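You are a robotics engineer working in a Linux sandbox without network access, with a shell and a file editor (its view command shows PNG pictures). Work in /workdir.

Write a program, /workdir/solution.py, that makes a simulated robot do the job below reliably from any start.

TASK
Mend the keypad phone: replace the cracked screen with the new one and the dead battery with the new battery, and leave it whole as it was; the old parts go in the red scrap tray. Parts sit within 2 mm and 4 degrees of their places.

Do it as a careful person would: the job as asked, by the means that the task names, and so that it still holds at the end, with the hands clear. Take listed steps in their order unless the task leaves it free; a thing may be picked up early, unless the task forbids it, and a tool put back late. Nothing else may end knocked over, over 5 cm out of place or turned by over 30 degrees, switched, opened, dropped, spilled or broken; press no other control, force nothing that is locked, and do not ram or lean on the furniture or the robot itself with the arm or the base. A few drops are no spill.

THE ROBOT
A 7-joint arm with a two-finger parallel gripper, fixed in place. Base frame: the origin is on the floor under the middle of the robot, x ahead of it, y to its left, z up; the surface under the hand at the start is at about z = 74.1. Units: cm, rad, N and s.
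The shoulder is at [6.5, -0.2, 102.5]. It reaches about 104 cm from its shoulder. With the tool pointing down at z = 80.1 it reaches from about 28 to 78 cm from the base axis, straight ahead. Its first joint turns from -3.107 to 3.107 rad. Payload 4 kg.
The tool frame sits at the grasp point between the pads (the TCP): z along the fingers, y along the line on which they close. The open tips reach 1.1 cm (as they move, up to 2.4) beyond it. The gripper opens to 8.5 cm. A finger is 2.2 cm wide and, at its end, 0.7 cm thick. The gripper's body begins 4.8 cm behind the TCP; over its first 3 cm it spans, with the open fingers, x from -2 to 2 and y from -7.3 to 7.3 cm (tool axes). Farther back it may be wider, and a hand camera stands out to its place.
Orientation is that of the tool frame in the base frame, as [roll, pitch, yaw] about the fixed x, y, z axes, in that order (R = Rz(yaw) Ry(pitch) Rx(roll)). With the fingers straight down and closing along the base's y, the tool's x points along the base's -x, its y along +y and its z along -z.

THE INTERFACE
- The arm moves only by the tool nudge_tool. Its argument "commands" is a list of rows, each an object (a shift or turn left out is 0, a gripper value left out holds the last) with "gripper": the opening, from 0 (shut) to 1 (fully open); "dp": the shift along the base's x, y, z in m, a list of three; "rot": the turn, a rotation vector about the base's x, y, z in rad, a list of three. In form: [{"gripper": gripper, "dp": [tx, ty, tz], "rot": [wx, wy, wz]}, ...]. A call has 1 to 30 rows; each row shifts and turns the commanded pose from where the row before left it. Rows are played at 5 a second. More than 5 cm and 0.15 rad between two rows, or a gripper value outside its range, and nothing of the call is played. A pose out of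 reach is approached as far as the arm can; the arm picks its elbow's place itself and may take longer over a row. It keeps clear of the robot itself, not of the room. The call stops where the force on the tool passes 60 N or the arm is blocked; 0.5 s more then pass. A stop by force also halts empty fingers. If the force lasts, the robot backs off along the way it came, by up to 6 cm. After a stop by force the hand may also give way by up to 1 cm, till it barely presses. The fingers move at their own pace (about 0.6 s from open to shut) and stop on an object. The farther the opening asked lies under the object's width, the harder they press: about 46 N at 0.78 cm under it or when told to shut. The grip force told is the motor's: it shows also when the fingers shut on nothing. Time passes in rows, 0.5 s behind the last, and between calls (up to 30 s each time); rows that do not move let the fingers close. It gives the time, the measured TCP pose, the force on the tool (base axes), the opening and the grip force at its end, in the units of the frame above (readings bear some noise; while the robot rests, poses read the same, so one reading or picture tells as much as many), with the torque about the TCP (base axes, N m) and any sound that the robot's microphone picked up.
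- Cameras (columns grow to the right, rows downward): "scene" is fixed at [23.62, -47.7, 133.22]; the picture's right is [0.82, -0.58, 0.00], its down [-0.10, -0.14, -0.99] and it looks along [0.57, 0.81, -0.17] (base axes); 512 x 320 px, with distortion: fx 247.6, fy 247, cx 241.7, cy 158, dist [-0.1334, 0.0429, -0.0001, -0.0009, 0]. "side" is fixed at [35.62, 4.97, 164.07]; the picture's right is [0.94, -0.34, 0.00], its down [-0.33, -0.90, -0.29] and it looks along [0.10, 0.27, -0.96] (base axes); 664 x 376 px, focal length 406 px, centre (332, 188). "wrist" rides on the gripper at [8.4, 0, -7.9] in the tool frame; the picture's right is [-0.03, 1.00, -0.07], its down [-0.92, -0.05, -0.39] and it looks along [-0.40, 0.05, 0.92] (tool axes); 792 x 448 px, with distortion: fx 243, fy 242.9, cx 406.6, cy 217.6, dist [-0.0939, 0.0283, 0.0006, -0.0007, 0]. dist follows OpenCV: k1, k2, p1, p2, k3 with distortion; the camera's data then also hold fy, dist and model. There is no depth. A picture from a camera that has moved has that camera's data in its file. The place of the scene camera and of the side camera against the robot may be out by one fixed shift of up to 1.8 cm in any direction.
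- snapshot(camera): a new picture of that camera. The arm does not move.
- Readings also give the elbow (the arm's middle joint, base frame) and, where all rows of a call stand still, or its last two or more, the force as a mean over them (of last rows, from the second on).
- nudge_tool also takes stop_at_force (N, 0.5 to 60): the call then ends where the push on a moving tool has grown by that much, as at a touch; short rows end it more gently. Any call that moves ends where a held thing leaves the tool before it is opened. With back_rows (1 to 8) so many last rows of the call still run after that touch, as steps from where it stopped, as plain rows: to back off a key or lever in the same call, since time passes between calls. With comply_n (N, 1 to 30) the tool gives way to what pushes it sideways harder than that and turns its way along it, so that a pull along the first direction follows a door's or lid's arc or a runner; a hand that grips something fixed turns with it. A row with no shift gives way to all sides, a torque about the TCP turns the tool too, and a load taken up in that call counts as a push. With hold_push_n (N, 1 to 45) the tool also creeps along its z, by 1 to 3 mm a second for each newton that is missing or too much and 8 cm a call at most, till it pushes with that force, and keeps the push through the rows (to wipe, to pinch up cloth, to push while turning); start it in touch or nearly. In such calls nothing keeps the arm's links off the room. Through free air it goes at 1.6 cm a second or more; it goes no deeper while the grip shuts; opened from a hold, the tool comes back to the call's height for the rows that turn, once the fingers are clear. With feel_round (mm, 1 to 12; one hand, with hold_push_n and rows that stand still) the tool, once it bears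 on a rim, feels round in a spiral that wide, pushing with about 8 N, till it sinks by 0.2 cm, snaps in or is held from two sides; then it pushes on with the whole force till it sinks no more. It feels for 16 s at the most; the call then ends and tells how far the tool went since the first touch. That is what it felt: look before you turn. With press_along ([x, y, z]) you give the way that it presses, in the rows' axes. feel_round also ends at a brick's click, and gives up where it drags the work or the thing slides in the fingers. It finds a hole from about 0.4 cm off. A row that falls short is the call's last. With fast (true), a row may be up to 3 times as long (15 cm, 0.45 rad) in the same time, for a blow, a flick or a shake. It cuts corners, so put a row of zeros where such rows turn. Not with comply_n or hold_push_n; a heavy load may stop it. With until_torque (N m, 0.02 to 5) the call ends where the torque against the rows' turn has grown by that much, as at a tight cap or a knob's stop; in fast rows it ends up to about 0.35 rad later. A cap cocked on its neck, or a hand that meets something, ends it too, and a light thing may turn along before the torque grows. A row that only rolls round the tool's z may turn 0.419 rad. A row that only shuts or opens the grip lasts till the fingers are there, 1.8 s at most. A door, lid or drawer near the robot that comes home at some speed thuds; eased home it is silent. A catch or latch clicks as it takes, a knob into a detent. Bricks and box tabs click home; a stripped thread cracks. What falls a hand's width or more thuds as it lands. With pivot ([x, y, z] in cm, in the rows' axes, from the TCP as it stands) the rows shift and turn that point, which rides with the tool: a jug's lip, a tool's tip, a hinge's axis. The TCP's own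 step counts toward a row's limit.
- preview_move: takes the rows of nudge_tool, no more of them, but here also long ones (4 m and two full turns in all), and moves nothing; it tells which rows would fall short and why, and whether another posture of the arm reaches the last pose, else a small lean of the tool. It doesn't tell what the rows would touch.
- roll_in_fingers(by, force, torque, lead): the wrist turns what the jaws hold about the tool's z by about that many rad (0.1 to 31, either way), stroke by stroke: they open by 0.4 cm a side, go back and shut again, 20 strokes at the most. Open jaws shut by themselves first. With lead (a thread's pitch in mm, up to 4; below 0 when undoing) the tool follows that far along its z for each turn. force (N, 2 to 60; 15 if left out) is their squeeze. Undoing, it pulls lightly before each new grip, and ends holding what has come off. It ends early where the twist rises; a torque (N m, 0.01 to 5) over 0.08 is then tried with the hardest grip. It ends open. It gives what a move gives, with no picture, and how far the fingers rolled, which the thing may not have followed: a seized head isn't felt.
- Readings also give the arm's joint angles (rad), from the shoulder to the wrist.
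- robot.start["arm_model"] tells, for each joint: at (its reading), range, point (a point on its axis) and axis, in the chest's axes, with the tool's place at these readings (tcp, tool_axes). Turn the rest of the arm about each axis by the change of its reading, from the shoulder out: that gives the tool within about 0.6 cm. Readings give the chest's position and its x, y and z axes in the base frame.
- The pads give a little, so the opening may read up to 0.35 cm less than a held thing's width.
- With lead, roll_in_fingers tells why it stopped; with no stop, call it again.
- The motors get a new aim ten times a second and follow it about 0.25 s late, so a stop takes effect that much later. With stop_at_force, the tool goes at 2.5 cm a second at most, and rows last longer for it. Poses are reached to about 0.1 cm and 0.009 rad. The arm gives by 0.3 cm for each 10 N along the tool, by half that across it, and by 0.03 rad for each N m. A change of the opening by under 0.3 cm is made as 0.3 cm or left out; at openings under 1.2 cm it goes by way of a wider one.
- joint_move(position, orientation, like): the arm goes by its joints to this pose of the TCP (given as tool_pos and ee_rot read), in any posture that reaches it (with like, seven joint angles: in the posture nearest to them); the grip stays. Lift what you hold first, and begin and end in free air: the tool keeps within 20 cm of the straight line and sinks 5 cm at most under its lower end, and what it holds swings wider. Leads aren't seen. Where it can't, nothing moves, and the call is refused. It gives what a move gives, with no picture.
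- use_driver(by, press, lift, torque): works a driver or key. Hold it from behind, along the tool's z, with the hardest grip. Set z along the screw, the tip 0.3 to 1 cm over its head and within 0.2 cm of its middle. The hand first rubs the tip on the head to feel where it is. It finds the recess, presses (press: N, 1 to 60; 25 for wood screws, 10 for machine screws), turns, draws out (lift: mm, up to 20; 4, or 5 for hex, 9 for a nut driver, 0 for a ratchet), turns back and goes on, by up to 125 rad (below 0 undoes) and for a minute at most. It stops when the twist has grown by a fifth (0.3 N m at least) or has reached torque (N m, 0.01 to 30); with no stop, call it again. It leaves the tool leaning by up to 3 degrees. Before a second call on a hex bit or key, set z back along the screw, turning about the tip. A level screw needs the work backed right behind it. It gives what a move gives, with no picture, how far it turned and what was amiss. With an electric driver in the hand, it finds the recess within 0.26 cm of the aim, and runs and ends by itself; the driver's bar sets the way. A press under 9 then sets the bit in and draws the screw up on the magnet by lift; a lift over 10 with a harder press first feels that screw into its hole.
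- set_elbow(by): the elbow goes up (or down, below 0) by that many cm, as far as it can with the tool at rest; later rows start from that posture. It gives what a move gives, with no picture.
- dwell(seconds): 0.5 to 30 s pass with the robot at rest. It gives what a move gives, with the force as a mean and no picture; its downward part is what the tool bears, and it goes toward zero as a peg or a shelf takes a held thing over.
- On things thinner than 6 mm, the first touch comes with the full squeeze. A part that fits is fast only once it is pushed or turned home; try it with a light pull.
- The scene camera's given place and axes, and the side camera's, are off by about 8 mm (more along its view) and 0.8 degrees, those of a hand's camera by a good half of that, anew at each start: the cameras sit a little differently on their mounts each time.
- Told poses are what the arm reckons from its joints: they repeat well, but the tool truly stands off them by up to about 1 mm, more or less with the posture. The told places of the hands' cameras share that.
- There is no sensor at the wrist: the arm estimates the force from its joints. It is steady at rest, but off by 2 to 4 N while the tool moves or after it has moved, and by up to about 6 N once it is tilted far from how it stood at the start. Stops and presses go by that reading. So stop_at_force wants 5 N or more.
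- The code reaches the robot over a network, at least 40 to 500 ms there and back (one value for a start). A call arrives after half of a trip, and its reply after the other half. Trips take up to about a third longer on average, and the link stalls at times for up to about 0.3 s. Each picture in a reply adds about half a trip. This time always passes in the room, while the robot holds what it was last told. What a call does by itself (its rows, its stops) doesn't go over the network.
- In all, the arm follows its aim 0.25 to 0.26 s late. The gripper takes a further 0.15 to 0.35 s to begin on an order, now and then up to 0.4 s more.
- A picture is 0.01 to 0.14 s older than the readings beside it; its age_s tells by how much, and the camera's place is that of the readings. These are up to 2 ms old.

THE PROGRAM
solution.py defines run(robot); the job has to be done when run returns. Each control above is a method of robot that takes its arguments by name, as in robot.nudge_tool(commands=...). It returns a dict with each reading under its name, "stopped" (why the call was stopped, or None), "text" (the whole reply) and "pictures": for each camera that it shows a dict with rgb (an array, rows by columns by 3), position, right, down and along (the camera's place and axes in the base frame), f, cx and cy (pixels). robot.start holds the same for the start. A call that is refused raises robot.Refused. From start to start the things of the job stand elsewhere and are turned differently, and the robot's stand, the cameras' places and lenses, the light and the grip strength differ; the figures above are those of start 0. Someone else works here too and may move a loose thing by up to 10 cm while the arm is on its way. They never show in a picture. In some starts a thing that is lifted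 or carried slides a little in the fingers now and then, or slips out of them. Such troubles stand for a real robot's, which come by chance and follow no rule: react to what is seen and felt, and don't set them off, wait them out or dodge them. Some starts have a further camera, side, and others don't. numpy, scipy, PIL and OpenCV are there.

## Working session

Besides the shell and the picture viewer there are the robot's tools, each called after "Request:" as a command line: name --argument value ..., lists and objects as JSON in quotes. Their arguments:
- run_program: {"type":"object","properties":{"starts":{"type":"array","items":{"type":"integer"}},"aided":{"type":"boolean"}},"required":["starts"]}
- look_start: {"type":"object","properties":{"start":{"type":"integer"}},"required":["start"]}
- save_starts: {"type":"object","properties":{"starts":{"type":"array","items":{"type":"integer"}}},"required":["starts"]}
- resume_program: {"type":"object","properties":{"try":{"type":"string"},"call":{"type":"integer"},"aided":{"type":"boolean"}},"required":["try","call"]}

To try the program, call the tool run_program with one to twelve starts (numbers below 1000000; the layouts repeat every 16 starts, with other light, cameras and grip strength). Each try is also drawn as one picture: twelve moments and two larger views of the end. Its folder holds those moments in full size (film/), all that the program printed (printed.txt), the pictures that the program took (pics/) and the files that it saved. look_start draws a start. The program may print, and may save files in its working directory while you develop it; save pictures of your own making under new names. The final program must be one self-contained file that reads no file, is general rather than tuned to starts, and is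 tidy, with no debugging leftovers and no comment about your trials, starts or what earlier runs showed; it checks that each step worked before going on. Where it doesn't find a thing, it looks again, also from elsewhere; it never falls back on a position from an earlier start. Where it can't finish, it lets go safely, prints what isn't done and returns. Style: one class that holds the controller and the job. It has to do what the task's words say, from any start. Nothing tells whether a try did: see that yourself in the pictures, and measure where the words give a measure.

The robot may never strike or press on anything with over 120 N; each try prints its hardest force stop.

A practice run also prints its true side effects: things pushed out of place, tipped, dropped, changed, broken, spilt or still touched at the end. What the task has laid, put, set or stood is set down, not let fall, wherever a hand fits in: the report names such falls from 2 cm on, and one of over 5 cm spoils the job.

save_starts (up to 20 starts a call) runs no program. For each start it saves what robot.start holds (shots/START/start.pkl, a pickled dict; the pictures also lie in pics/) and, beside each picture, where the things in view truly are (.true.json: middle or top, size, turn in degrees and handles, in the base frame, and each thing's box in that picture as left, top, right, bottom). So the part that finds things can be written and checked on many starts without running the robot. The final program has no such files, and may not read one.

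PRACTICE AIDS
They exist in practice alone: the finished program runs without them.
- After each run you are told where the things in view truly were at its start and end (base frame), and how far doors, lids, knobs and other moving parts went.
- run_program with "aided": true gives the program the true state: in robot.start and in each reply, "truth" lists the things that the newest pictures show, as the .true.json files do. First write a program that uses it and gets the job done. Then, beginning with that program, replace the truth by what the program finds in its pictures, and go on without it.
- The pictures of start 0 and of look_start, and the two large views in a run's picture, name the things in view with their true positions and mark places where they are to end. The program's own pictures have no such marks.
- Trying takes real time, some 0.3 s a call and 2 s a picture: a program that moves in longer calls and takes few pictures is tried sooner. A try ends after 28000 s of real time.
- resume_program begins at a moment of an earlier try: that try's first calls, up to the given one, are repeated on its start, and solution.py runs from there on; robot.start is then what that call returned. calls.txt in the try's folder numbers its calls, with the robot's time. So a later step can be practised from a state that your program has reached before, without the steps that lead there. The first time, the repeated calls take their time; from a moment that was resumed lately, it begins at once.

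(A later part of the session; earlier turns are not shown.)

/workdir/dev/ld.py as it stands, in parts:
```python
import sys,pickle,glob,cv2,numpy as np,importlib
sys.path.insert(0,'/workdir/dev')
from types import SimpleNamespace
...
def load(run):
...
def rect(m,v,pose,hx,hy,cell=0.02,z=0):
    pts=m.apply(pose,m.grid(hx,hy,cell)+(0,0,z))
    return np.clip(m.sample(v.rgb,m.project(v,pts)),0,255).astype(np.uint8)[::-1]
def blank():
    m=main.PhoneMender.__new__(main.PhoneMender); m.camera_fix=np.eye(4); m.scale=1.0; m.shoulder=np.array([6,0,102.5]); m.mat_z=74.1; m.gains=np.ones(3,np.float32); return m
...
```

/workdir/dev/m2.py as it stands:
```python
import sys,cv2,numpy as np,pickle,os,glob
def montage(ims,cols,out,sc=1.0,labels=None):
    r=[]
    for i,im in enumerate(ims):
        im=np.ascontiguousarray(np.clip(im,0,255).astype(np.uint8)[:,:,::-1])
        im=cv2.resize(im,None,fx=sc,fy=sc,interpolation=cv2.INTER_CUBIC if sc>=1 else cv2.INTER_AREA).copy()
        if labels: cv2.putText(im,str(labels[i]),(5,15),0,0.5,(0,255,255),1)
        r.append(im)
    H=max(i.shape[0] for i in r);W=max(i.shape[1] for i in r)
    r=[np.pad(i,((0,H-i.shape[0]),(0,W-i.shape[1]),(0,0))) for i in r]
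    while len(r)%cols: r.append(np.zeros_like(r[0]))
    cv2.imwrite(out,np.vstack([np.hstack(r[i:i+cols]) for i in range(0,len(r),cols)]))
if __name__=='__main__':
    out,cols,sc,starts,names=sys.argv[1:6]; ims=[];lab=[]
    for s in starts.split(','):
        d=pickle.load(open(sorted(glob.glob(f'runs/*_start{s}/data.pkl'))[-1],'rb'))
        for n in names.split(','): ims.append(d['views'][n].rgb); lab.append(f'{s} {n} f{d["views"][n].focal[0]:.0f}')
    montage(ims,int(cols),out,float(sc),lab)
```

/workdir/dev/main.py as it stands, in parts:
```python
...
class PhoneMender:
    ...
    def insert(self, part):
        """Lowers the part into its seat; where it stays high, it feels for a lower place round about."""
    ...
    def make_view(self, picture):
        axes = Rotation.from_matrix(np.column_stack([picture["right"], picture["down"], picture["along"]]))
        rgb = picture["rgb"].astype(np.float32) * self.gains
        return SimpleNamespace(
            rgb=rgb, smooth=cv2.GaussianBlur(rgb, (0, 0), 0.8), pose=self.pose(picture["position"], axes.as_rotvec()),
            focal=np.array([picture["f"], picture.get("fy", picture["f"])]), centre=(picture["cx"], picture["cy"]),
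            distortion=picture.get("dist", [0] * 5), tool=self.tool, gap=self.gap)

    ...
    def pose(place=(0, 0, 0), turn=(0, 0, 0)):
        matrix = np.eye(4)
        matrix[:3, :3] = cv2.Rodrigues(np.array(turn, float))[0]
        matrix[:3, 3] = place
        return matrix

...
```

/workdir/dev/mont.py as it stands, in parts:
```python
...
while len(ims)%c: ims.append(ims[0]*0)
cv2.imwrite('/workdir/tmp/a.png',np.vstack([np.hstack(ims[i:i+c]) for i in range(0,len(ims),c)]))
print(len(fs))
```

```bash
cd /workdir; cp dev/main.py solution.py; rm -rf runs/*/pics; diff dev/main_057.py solution.py; awk 'length>120' solution.py; grep -n -i "truth\|open(\|pickle\|imwrite\|debug" solution.py; python -m pyflakes solution.py 2>&1 | head
```

```text
128,129c128,137
<         cover = self.locate(self.parts["cover"])
<         self.park(self.parts["board"], cover @ self.pose(np.multiply(BOARD_ON_COVER, self.scale)))
---
>         board, cover = self.parts["board"], self.parts["cover"]
>         on_cover = self.pose(np.multiply(BOARD_ON_COVER, self.scale))
> 
>         def find_spot():
>             if self.over_holder(board.pose[:3, 3]):
>                 # A cover that has been moved goes back to where there is room for the board.
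>                 self.park(cover, cover.pose)
>             return cover.pose @ on_cover
> 
>         self.transfer(board, find_spot, lambda pose: self.misfit(board, pose, cover.pose @ on_cover).max())
175,176c183
<         self.close_views = []
<         score, pose = self.judge(self.make_model(PHONE), self.look_closely(self.phone[:3, 3]), self.phone)
---
>         score, pose = self.judge(self.make_model(PHONE), self.look_closely(self.phone[:3, 3], True), self.phone)
223a231,232
>         elif part.name == "board":
>             self.lay_board(part, goal)
225c234
<             self.set_down(part, goal)
---
>             self.set_down(goal)
299,300c308
<         score, pose = self.fit(part.model, [self.snapshot()], part.pose, (0.5, 0.5, 0, 0, 0, 0.1))
<         if score < 0.35 or self.misfit(part, pose, part.pose).max() > 0.35:
---
>         if not self.shows(self.snapshot(), part, part.pose):
429,436c437,449
<     def set_down(self, part, spot):
<         if part.name == "board":
<             self.measure_held(part)
<             self.settle(self.raised(spot @ inv(self.held), 0.3))
<             self.move(self.raised(spot @ inv(self.held), -0.08), step=0.1)
<         else:
<             self.move(self.raised(spot @ inv(self.held), 0.7), step=1.0, stop_at_force=14)
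<             self.touch_down(2)
---
>     def set_down(self, spot):
>         self.move(self.raised(spot @ inv(self.held), 0.7), step=1.0, stop_at_force=14)
>         self.touch_down(2)
> 
>     def lay_board(self, board, spot):
>         """The board hides the cover under it; if it finds nothing there to bear it, it goes back into the phone."""
>         self.measure_held(board)
>         self.settle(self.raised(spot @ inv(self.held), 0.3))
>         if not self.touch_down(1):
>             print("The cover is no longer where it was seen.")
>             board.pose = self.tool @ self.held
>             if self.carry(board, board.seat):
>                 self.insert(board)
568,569c581,582
<         for _ in range(2):
<             views = self.look_closely(guess[:3, 3])
---
>         for again in (False, True, True):
>             views = self.look_closely(guess[:3, 3], again)
576a590
>                 self.close_views = []
579c593,594
<             if near:
---
>             # The part may have been moved between the views, so the newest has to agree.
>             if near and self.shows(views[-1], part, pose):
581d595
<             self.close_views = []
585a600,604
>     def shows(self, view, part, pose):
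>         """Whether this one view shows the part in that pose."""
>         score, seen = self.fit(part.model, [view], pose, (0.5, 0.5, 0, 0, 0, 0.1))
>         return score > 0.35 and self.misfit(part, seen, pose).max() < 0.35
> 
620,621c639,640
<     def look_closely(self, point):
<         """Three views of the place; the last ones serve as long as the hand has touched nothing."""
---
>     def look_closely(self, point, anew):
>         """Three views of the place; unless they are wanted anew, the last serve while the hand has touched nothing."""
624c643
<         if not self.close_views or norm(centre - self.close_views[0].subject) > 3.2:
---
>         if anew or not self.close_views or norm(centre - self.close_views[0].subject) > 3.2:
python3.13: No module named pyflakes
```

Request:
run_program --starts '[6000,6001,6002,6004,6005,6007,6008,6009,6010,6011,6013,6014]'

```text
start 6000: the program ran to its end; ended at 747 s after 621 calls; force stops 0; side effects: none; picture: runs/063_start6000/film.png
truly, at the start (base frame, cm): new battery middle [53.8, 16.5, 75.3], turned -67.0 degrees; new screen middle [50.8, 23.7, 75.0], turned -68.0 degrees; keypad middle [41.6, 35.1, 78.9], turned -44.0 degrees; front cover middle [43.4, 37.0, 78.4], turned -44.0 degrees; cracked screen middle [44.9, 38.6, 78.7], turned -44.0 degrees; scrap tray top [26.5, 48.9, 74.5], turned 3.0 degrees; red scrap tray middle [26.5, 48.9, 75.3], turned 3.0 degrees; parts rest middle [36.6, 59.0, 74.6], turned -40.0 degrees
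truly, at the end (base frame, cm): new battery middle [42.9, 36.5, 77.9], turned -44.0 degrees; new screen middle [44.9, 38.6, 78.7], turned -44.0 degrees; keypad middle [41.5, 35.1, 78.9], turned -44.0 degrees; front cover middle [43.4, 37.0, 78.4], turned -44.0 degrees; cracked screen middle [23.7, 48.9, 74.7], turned 3.0 degrees; dead battery middle [29.3, 49.2, 74.9], turned 3.0 degrees; scrap tray top [26.5, 48.9, 74.5], turned 3.0 degrees; red scrap tray middle [26.5, 48.9, 75.3], turned 3.0 degrees; parts rest middle [36.6, 59.0, 74.6], turned -40.0 degrees; spares rest middle [54.9, 21.1, 74.6], turned -69.0 degrees
The phone is mended and the old parts are in the scrap tray.

start 6001: the program ran to its end; ended at 700 s after 556 calls; force stops 0; side effects: none; picture: runs/063_start6001/film.png
truly, at the start (base frame, cm): new battery middle [61.7, 34.1, 75.1], turned -27.0 degrees; new screen middle [55.0, 37.4, 75.0], turned -25.0 degrees; keypad middle [51.6, 47.4, 79.0], turned -49.0 degrees; front cover middle [53.6, 49.2, 78.4], turned -49.0 degrees; cracked screen middle [55.3, 50.6, 78.8], turned -49.0 degrees; scrap tray top [38.7, 58.0, 74.5], turned -78.0 degrees; red scrap tray middle [38.7, 58.0, 75.4], turned -78.0 degrees; spares rest middle [59.1, 30.5, 74.7], turned -52.0 degrees
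truly, at the end (base frame, cm): new battery middle [53.1, 48.7, 77.9], turned -49.0 degrees; new screen middle [55.4, 50.7, 78.8], turned -49.0 degrees; keypad middle [51.7, 47.4, 79.0], turned -49.0 degrees; front cover middle [53.6, 49.2, 78.4], turned -49.0 degrees; cracked screen middle [38.3, 61.0, 74.8], turned 11.0 degrees; dead battery middle [39.3, 55.3, 74.9], turned 11.0 degrees; scrap tray top [38.7, 58.0, 74.5], turned -78.0 degrees; red scrap tray middle [38.7, 58.0, 75.4], turned -78.0 degrees; parts rest middle [51.7, 71.3, 74.6], turned -24.0 degrees; spares rest middle [59.2, 30.4, 74.7], turned -53.0 degrees
The phone is mended and the old parts are in the scrap tray.

start 6002: the program ran to its end; ended at 581 s after 554 calls; force stops 0; side effects: none; picture: runs/063_start6002/film.png
truly, at the start (base frame, cm): new battery middle [65.1, 41.0, 74.1], turned -55.0 degrees; new screen middle [61.0, 47.1, 74.8], turned -56.0 degrees; keypad middle [42.3, 51.3, 78.7], turned -44.0 degrees; front cover middle [44.3, 53.4, 78.1], turned -44.0 degrees; cracked screen middle [46.0, 55.1, 78.4], turned -44.0 degrees; scrap tray top [16.1, 66.2, 74.1], turned -34.0 degrees; spares rest middle [58.8, 46.9, 74.2], turned -101.0 degrees
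truly, at the end (base frame, cm): new battery middle [43.8, 52.8, 77.5], turned -44.0 degrees; new screen middle [46.0, 55.2, 78.4], turned -43.0 degrees; keypad middle [42.4, 51.3, 78.7], turned -43.0 degrees; front cover middle [44.3, 53.4, 78.1], turned -44.0 degrees; cracked screen middle [18.7, 64.6, 74.4], turned -34.0 degrees; dead battery middle [13.4, 68.1, 74.5], turned -34.0 degrees; scrap tray top [16.1, 66.2, 74.1], turned -34.0 degrees; red scrap tray middle [16.1, 66.2, 75.0], turned -34.0 degrees; parts rest middle [33.6, 73.1, 74.2], turned -26.0 degrees
The phone is mended and the old parts are in the scrap tray.

start 6004: the program ran to its end; ended at 813 s after 575 calls; force stops 0; side effects: none; picture: runs/063_start6004/film.png
truly, at the start (base frame, cm): new battery middle [62.1, 7.0, 75.4], turned -56.0 degrees; new screen middle [57.9, 13.2, 76.1], turned -58.0 degrees; keypad middle [45.9, 28.4, 79.7], turned -56.0 degrees; front cover middle [48.0, 29.8, 79.2], turned -56.0 degrees; cracked screen middle [49.8, 31.0, 79.5], turned -56.0 degrees; scrap tray top [25.6, 45.4, 75.4], turned -71.0 degrees; spares rest middle [60.5, 14.3, 75.5], turned -109.0 degrees
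truly, at the end (base frame, cm): new battery middle [47.4, 29.4, 78.7], turned -56.0 degrees; new screen middle [49.9, 31.0, 79.5], turned -56.0 degrees; keypad middle [46.0, 28.4, 79.7], turned -56.0 degrees; front cover middle [48.0, 29.8, 79.2], turned -56.0 degrees; cracked screen middle [24.6, 48.0, 75.6], turned 19.0 degrees; dead battery middle [26.5, 42.8, 75.7], turned 19.0 degrees; scrap tray top [25.6, 45.4, 75.4], turned -71.0 degrees; red scrap tray middle [25.6, 45.4, 76.1], turned -71.0 degrees; parts rest middle [41.2, 48.5, 77.0], turned -82.0 degrees
The phone is mended and the old parts are in the scrap tray.

start 6005: the program ran to its end; ended at 560 s after 570 calls; force stops 0; side effects: none; picture: runs/063_start6005/film.png
truly, at the start (base frame, cm): new battery middle [62.3, 20.6, 75.3], turned -35.0 degrees; new screen middle [55.8, 25.0, 74.3], turned -34.0 degrees; keypad middle [42.7, 39.7, 79.0], turned -45.0 degrees; front cover middle [44.8, 41.7, 78.4], turned -45.0 degrees; cracked screen middle [46.5, 43.4, 78.8], turned -45.0 degrees; scrap tray top [27.9, 54.6, 74.5], turned -61.0 degrees
truly, at the end (base frame, cm): new battery middle [44.2, 41.1, 77.9], turned -45.0 degrees; new screen middle [46.5, 43.4, 78.8], turned -45.0 degrees; keypad middle [42.7, 39.7, 79.0], turned -45.0 degrees; front cover middle [44.8, 41.7, 78.4], turned -45.0 degrees; cracked screen middle [26.5, 57.2, 74.7], turned -60.0 degrees; dead battery middle [29.4, 52.0, 74.9], turned -61.0 degrees; scrap tray top [27.9, 54.6, 74.5], turned -61.0 degrees; red scrap tray middle [27.9, 54.6, 75.4], turned -61.0 degrees; parts rest middle [36.5, 63.8, 74.6], turned -43.0 degrees; leaflet middle [59.0, 62.5, 86.9], turned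 -49.0 degrees
The phone is mended and the old parts are in the scrap tray.

start 6007: the program ran to its end; ended at 715 s after 630 calls; force stops 0; side effects: none; picture: runs/063_start6007/film.png
truly, at the start (base frame, cm): new battery middle [64.5, 14.7, 73.6], turned -60.0 degrees; new screen middle [60.7, 21.5, 73.4], turned -60.0 degrees; keypad middle [51.5, 39.4, 78.0], turned -48.0 degrees; front cover middle [53.4, 41.2, 77.5], turned -48.0 degrees; cracked screen middle [55.0, 42.7, 77.8], turned -48.0 degrees; scrap tray top [33.5, 60.7, 73.6], turned -47.0 degrees; spares rest middle [57.4, 15.0, 73.7], turned -46.0 degrees
truly, at the end (base frame, cm): new battery middle [52.8, 40.7, 77.0], turned -47.0 degrees; new screen middle [55.0, 42.7, 77.8], turned -47.0 degrees; keypad middle [51.5, 39.4, 78.0], turned -47.0 degrees; front cover middle [53.4, 41.2, 77.5], turned -48.0 degrees; cracked screen middle [35.5, 58.7, 73.8], turned -48.0 degrees; dead battery middle [31.6, 63.0, 74.0], turned -48.0 degrees; scrap tray top [33.6, 60.6, 73.6], turned -47.0 degrees; red scrap tray middle [33.6, 60.6, 74.5], turned -47.0 degrees; parts rest middle [44.4, 66.2, 73.7], turned -55.0 degrees; leaflet middle [68.3, 63.8, 86.0], turned -45.0 degrees
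The cracked screen slipped out on the way.
The board slipped out on the way.
The phone is mended and the old parts are in the scrap tray.

start 6008: the program ran to its end; ended at 842 s after 575 calls; force stops 0; side effects: none; picture: runs/063_start6008/film.png
truly, at the start (base frame, cm): new battery middle [47.0, 22.5, 74.4], turned -22.0 degrees; new screen middle [39.6, 25.4, 75.2], turned -22.0 degrees; keypad middle [36.9, 37.8, 78.9], turned -45.0 degrees; front cover middle [38.9, 39.8, 78.3], turned -45.0 degrees; cracked screen middle [40.6, 41.4, 78.7], turned -45.0 degrees; scrap tray top [13.6, 55.8, 74.4], turned -31.0 degrees; red scrap tray middle [13.6, 55.8, 75.2], turned -31.0 degrees; parts rest middle [33.7, 56.7, 74.4], turned -64.0 degrees; spares rest middle [44.2, 29.5, 74.5], turned 29.0 degrees
truly, at the end (base frame, cm): new battery middle [38.4, 39.2, 77.8], turned -45.0 degrees; new screen middle [40.6, 41.5, 78.7], turned -45.0 degrees; keypad middle [36.9, 37.8, 78.9], turned -45.0 degrees; front cover middle [38.9, 39.8, 78.3], turned -45.0 degrees; cracked screen middle [16.3, 54.4, 74.6], turned -32.0 degrees; dead battery middle [11.0, 57.6, 74.8], turned -31.0 degrees; scrap tray top [13.6, 55.8, 74.4], turned -31.0 degrees; red scrap tray middle [13.6, 55.8, 75.2], turned -31.0 degrees; parts rest middle [33.7, 56.7, 74.4], turned -64.0 degrees; spares rest middle [44.2, 29.5, 74.5], turned 29.0 degrees
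The phone is mended and the old parts are in the scrap tray.

start 6009: the program ran to its end; ended at 747 s after 610 calls; force stops 0; side effects: none; picture: runs/063_start6009/film.png
truly, at the start (base frame, cm): new battery middle [58.1, 20.9, 74.9], turned -34.0 degrees; new screen middle [50.1, 27.2, 75.0], turned -16.0 degrees; keypad middle [45.3, 36.4, 78.6], turned -43.0 degrees; front cover middle [47.0, 38.3, 78.1], turned -43.0 degrees; cracked screen middle [48.5, 39.9, 78.4], turned -43.0 degrees; scrap tray top [30.4, 42.4, 74.3], turned 1.0 degrees; spares rest middle [52.7, 26.6, 74.3], turned -20.0 degrees
truly, at the end (base frame, cm): new battery middle [46.6, 37.8, 77.6], turned -43.0 degrees; new screen middle [48.5, 40.0, 78.4], turned -43.0 degrees; keypad middle [45.2, 36.5, 78.6], turned -43.0 degrees; front cover middle [47.0, 38.3, 78.1], turned -43.0 degrees; cracked screen middle [27.5, 42.4, 74.5], turned 1.0 degrees; dead battery middle [33.4, 42.5, 74.7], turned 3.0 degrees; scrap tray top [30.5, 42.4, 74.3], turned 1.0 degrees; red scrap tray middle [30.5, 42.4, 75.2], turned 1.0 degrees; parts rest middle [34.6, 60.6, 74.4], turned -36.0 degrees; spares rest middle [52.7, 26.6, 74.3], turned -20.0 degrees; leaflet middle [60.7, 59.6, 87.5], turned -44.0 degrees
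The dead battery slipped out on the way.
The phone is mended and the old parts are in the scrap tray.

start 6010: the program ran to its end; ended at 625 s after 613 calls; force stops 0; side effects: none; picture: runs/063_start6010/film.png
truly, at the start (base frame, cm): new battery middle [72.8, 9.9, 75.6], turned -71.0 degrees; new screen middle [70.1, 17.5, 74.4], turned -71.0 degrees; keypad middle [64.4, 27.6, 79.1], turned -58.0 degrees; front cover middle [66.8, 29.2, 78.5], turned -58.0 degrees; cracked screen middle [68.9, 30.5, 78.9], turned -58.0 degrees; scrap tray top [51.9, 42.7, 74.5], turned -24.0 degrees; red scrap tray middle [51.9, 42.7, 75.4], turned -24.0 degrees; spares rest middle [73.3, 10.1, 74.6], turned -108.0 degrees
truly, at the end (base frame, cm): 
The phone is mended and the old parts are in the scrap tray.

start 6011: the program ran to its end; ended at 627 s after 621 calls; force stops 0; side effects: none; picture: runs/063_start6011/film.png
truly, at the start (base frame, cm): new battery middle [59.7, 48.1, 75.4], turned -55.0 degrees; new screen middle [55.0, 54.4, 75.4], turned -54.0 degrees; keypad middle [38.0, 46.6, 78.9], turned -32.0 degrees; front cover middle [39.4, 48.8, 78.4], turned -32.0 degrees; cracked screen middle [40.6, 50.6, 78.7], turned -32.0 degrees; scrap tray top [19.0, 49.5, 74.5], turned -52.0 degrees; red scrap tray middle [19.0, 49.5, 75.3], turned -52.0 degrees
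truly, at the end (base frame, cm): new battery middle [39.0, 48.1, 77.9], turned -32.0 degrees; new screen middle [40.6, 50.6, 78.7], turned -32.0 degrees; keypad middle [38.1, 46.6, 78.9], turned -32.0 degrees; front cover middle [39.4, 48.8, 78.4], turned -33.0 degrees; cracked screen middle [20.8, 47.1, 74.7], turned -52.0 degrees; dead battery middle [17.1, 51.9, 74.9], turned -52.0 degrees; scrap tray top [19.0, 49.5, 74.5], turned -52.0 degrees; red scrap tray middle [19.0, 49.5, 75.3], turned -52.0 degrees; parts rest middle [27.0, 73.1, 74.7], turned -63.0 degrees
The phone is mended and the old parts are in the scrap tray.

start 6013: the program ran to its end; ended at 609 s after 567 calls; force stops 0; side effects: none; picture: runs/063_start6013/film.png
truly, at the start (base frame, cm): new battery middle [58.1, 10.4, 74.0], turned -63.0 degrees; new screen middle [54.0, 17.6, 73.3], turned -61.0 degrees; keypad middle [41.4, 39.6, 78.0], turned -51.0 degrees; front cover middle [43.7, 41.4, 77.4], turned -51.0 degrees; cracked screen middle [45.6, 43.0, 77.8], turned -51.0 degrees; scrap tray top [26.9, 54.9, 73.4], turned -23.0 degrees; red scrap tray middle [26.9, 54.9, 74.3], turned -23.0 degrees
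truly, at the end (base frame, cm): 
The phone is mended and the old parts are in the scrap tray.

start 6014: the program ran to its end; ended at 765 s after 565 calls; force stops 0; side effects: none; picture: runs/063_start6014/film.png
truly, at the start (base frame, cm): new battery middle [63.5, 23.8, 74.0], turned -7.0 degrees; new screen middle [55.7, 24.6, 74.4], turned -6.0 degrees; keypad middle [39.2, 41.6, 78.4], turned -46.0 degrees; front cover middle [41.1, 43.4, 77.8], turned -46.0 degrees; cracked screen middle [42.6, 44.9, 78.1], turned -46.0 degrees; scrap tray top [20.0, 63.7, 74.0], turned -55.0 degrees; spares rest middle [61.8, 19.3, 74.1], turned -26.0 degrees
truly, at the end (base frame, cm): new battery middle [40.5, 42.9, 77.3], turned -46.0 degrees; new screen middle [42.7, 44.9, 78.1], turned -46.0 degrees; keypad middle [39.2, 41.6, 78.4], turned -47.0 degrees; front cover middle [41.1, 43.4, 77.8], turned -46.0 degrees; cracked screen middle [18.3, 66.2, 74.2], turned -55.0 degrees; dead battery middle [21.6, 61.6, 74.4], turned -55.0 degrees; scrap tray top [19.9, 63.8, 74.0], turned -55.0 degrees; red scrap tray middle [19.9, 63.8, 74.9], turned -55.0 degrees; parts rest middle [41.8, 63.0, 74.1], turned -75.0 degrees
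The phone is mended and the old parts are in the scrap tray.
```

```bash
cd /workdir/dev; cat ../runs/063_start6007/pics/000_wrist.json; cat > /tmp/v.py <<'E'
import sys,json,glob; sys.path.insert(0,'/workdir/dev')
from ld import *
C={6000:(43.4,37.0,78.4,-44),6001:(53.6,49.2,78.4,-49),6002:(44.3,53.4,78.1,-44),6004:(48,29.8,79.2,-56),6005:(44.8,41.7,78.4,-45),6007:(53.4,41.2,77.5,-48),6008:(38.9,39.8,78.3,-45),6009:(47,38.3,78.1,-43),6010:(66.8,29.2,78.5,-58),6011:(39.4,48.8,78.4,-32),6013:(43.7,41.4,77.4,-51),6014:(41.1,43.4,77.8,-46)}
m=blank(); m.tool=np.eye(4); m.gap=8
def crop(f,c):
    p=json.load(open(f[:-3]+'json')); p['rgb']=cv2.imread(f)
    v=m.make_view(p); T=m.pose(np.add(c[:3],(0,0,0.3)),(0,0,np.radians(c[3])))
    im=rect(m,v,T,3.6,7.6,0.024); return np.ascontiguousarray(np.clip(im*(235/np.percentile(im,99)),0,255).astype(np.uint8))
A=[];B=[]
for s,c in C.items():
    fs=sorted(glob.glob('/workdir/runs/063_start%d/pics/*_wrist.png'%s))
    # from the end: 8 tray views, 3 whole, 3 cover, held, pick, 3 cover, 3 earpiece, 3 keypad
    a=crop(fs[-23],c); b=crop(fs[-9],c)
    for i in (a,b): cv2.putText(i,str(s),(4,20),0,0.7,(0,255,255),2)
    A.append(a);B.append(b)
cv2.imwrite('/workdir/tmp/a.png',np.vstack([np.hstack(A[:6]),np.hstack(A[6:])]))
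cv2.imwrite('/workdir/tmp/b.png',np.vstack([np.hstack(B[:6]),np.hstack(B[6:])]))
E
python /tmp/v.py
```

```text
{"position": [37.39, 4.17, 115.67], "right": [-0.0235, 0.9997, -0.0009], "down": [0.9319, 0.0222, 0.362], "along": [0.3619, 0.0077, -0.9322], "f": 229.5, "cx": 381.6, "cy": 220.1, "fy": 228.9, "dist": [-0.1048, 0.0216, 0.0014, -0.0011, 0], "model": "radial", "age_s": 0.029}
```

View /workdir/tmp/a.png

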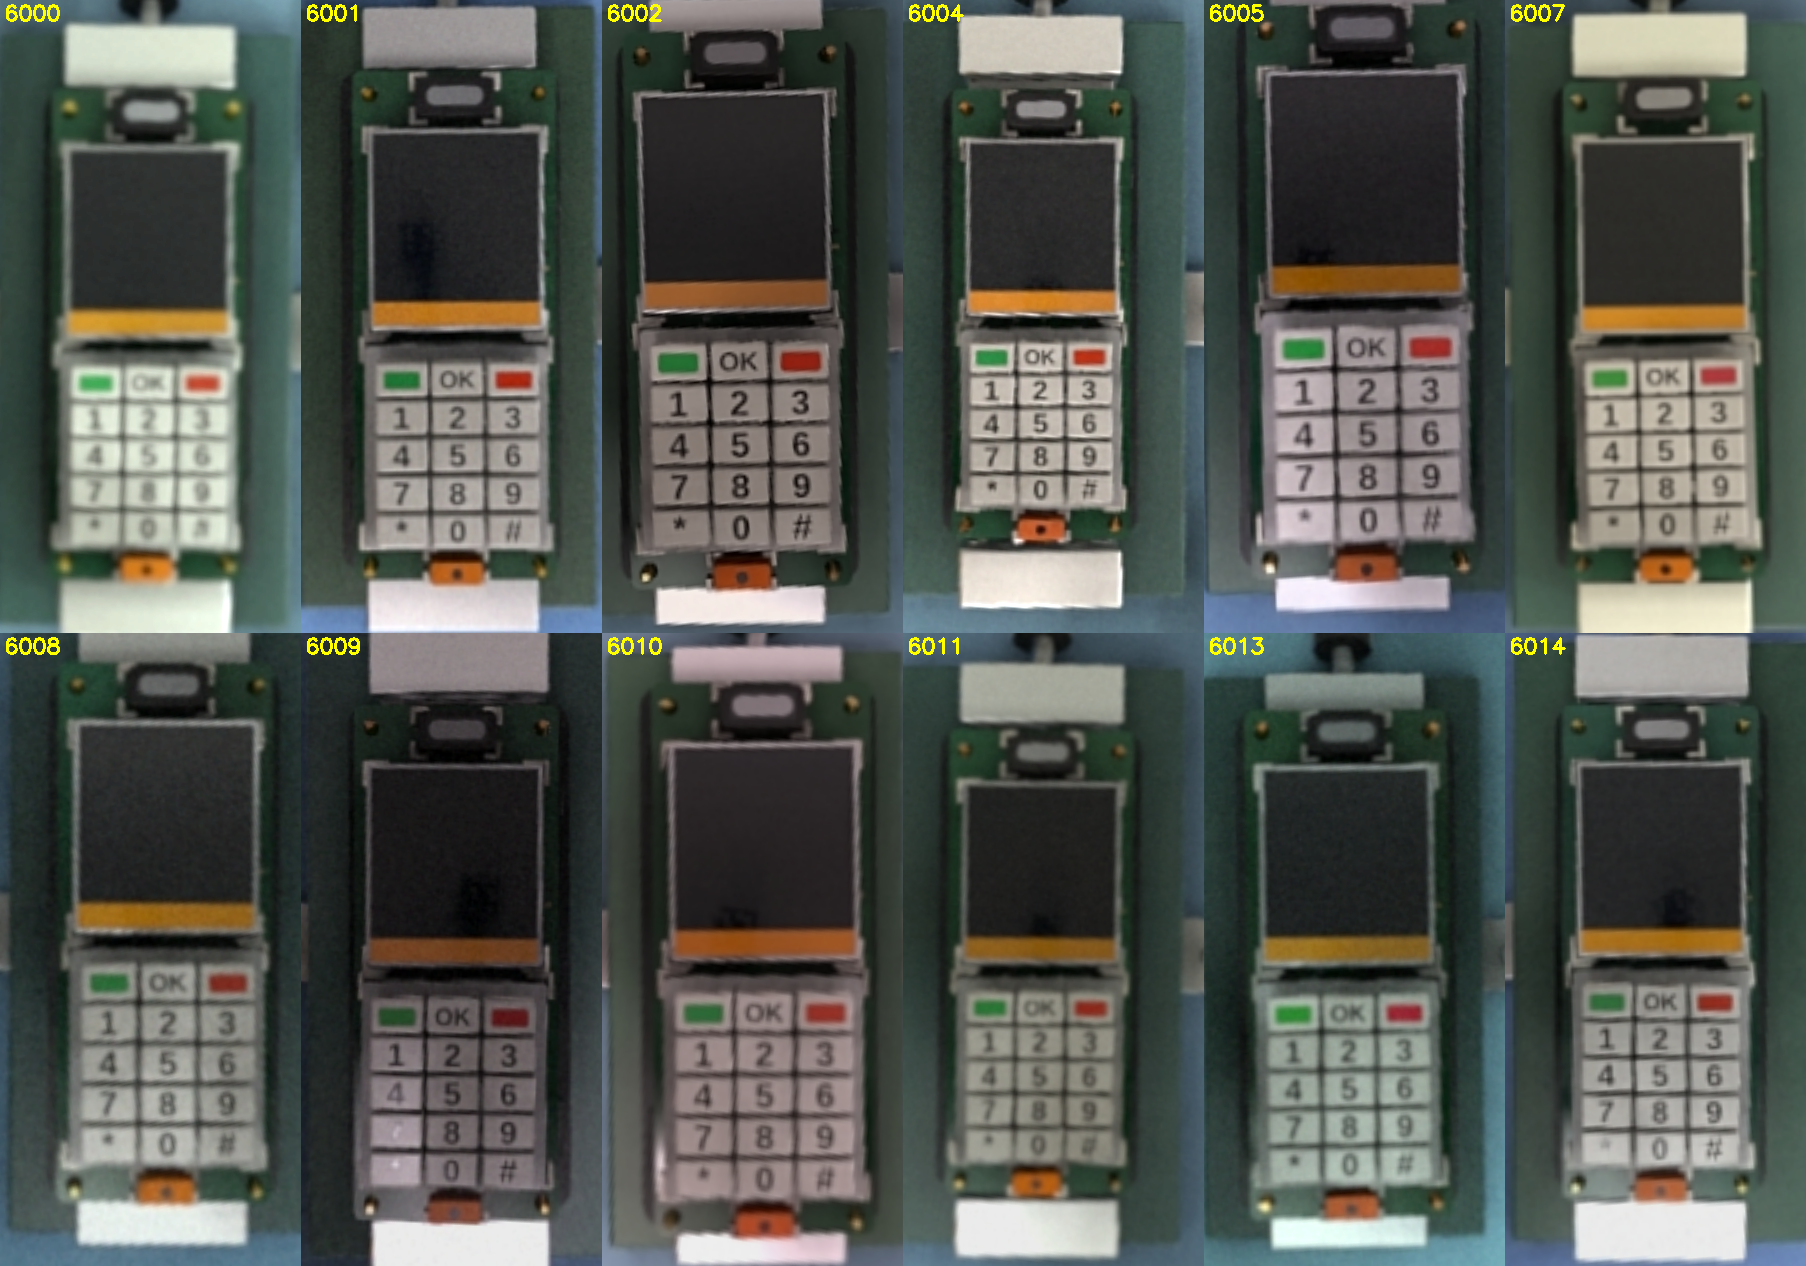

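View /workdir/runs/063_start6010/film.png

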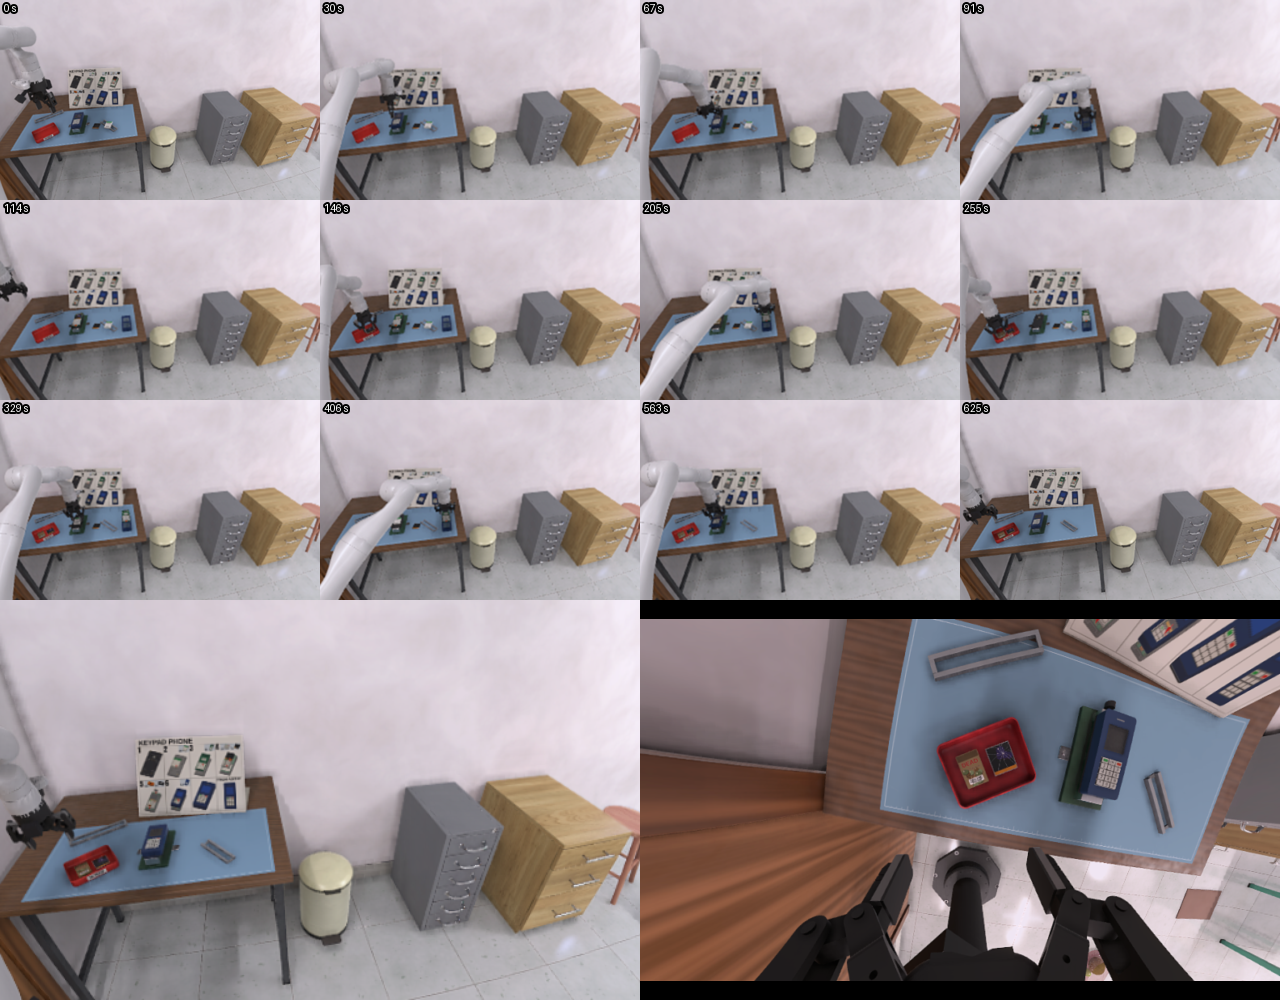

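View /workdir/runs/063_start6013/film.png

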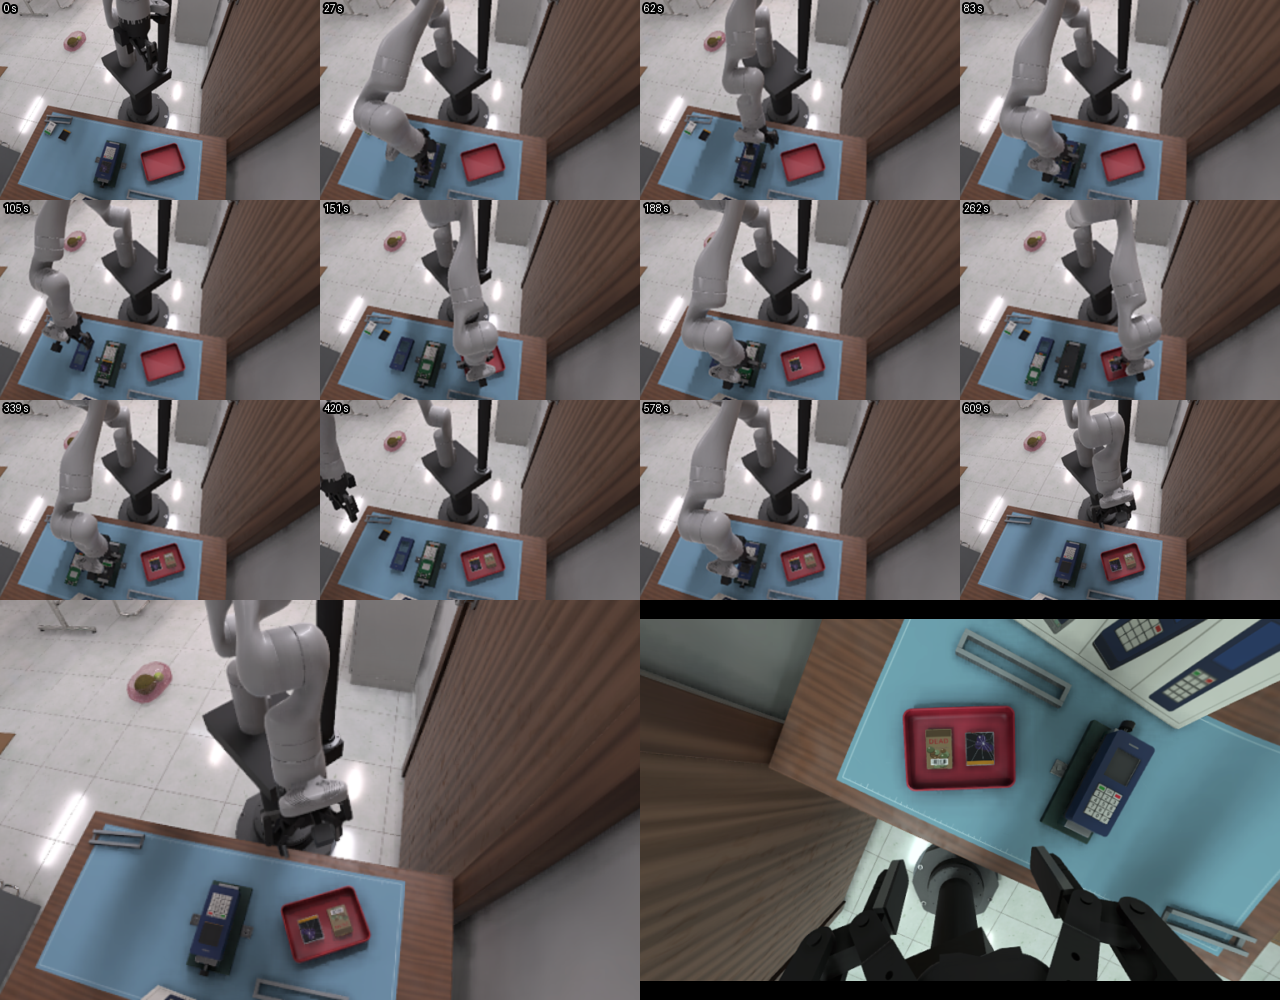

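```bash
cd /workdir; cmp solution.py runs/063_start6014/solution.py && echo "solution.py is the file that ran"; wc -l solution.py; tail -4 solution.py
```

```text
solution.py is the file that ran
1125 solution.py


def run(robot):
    PhoneMender(robot).mend()
```

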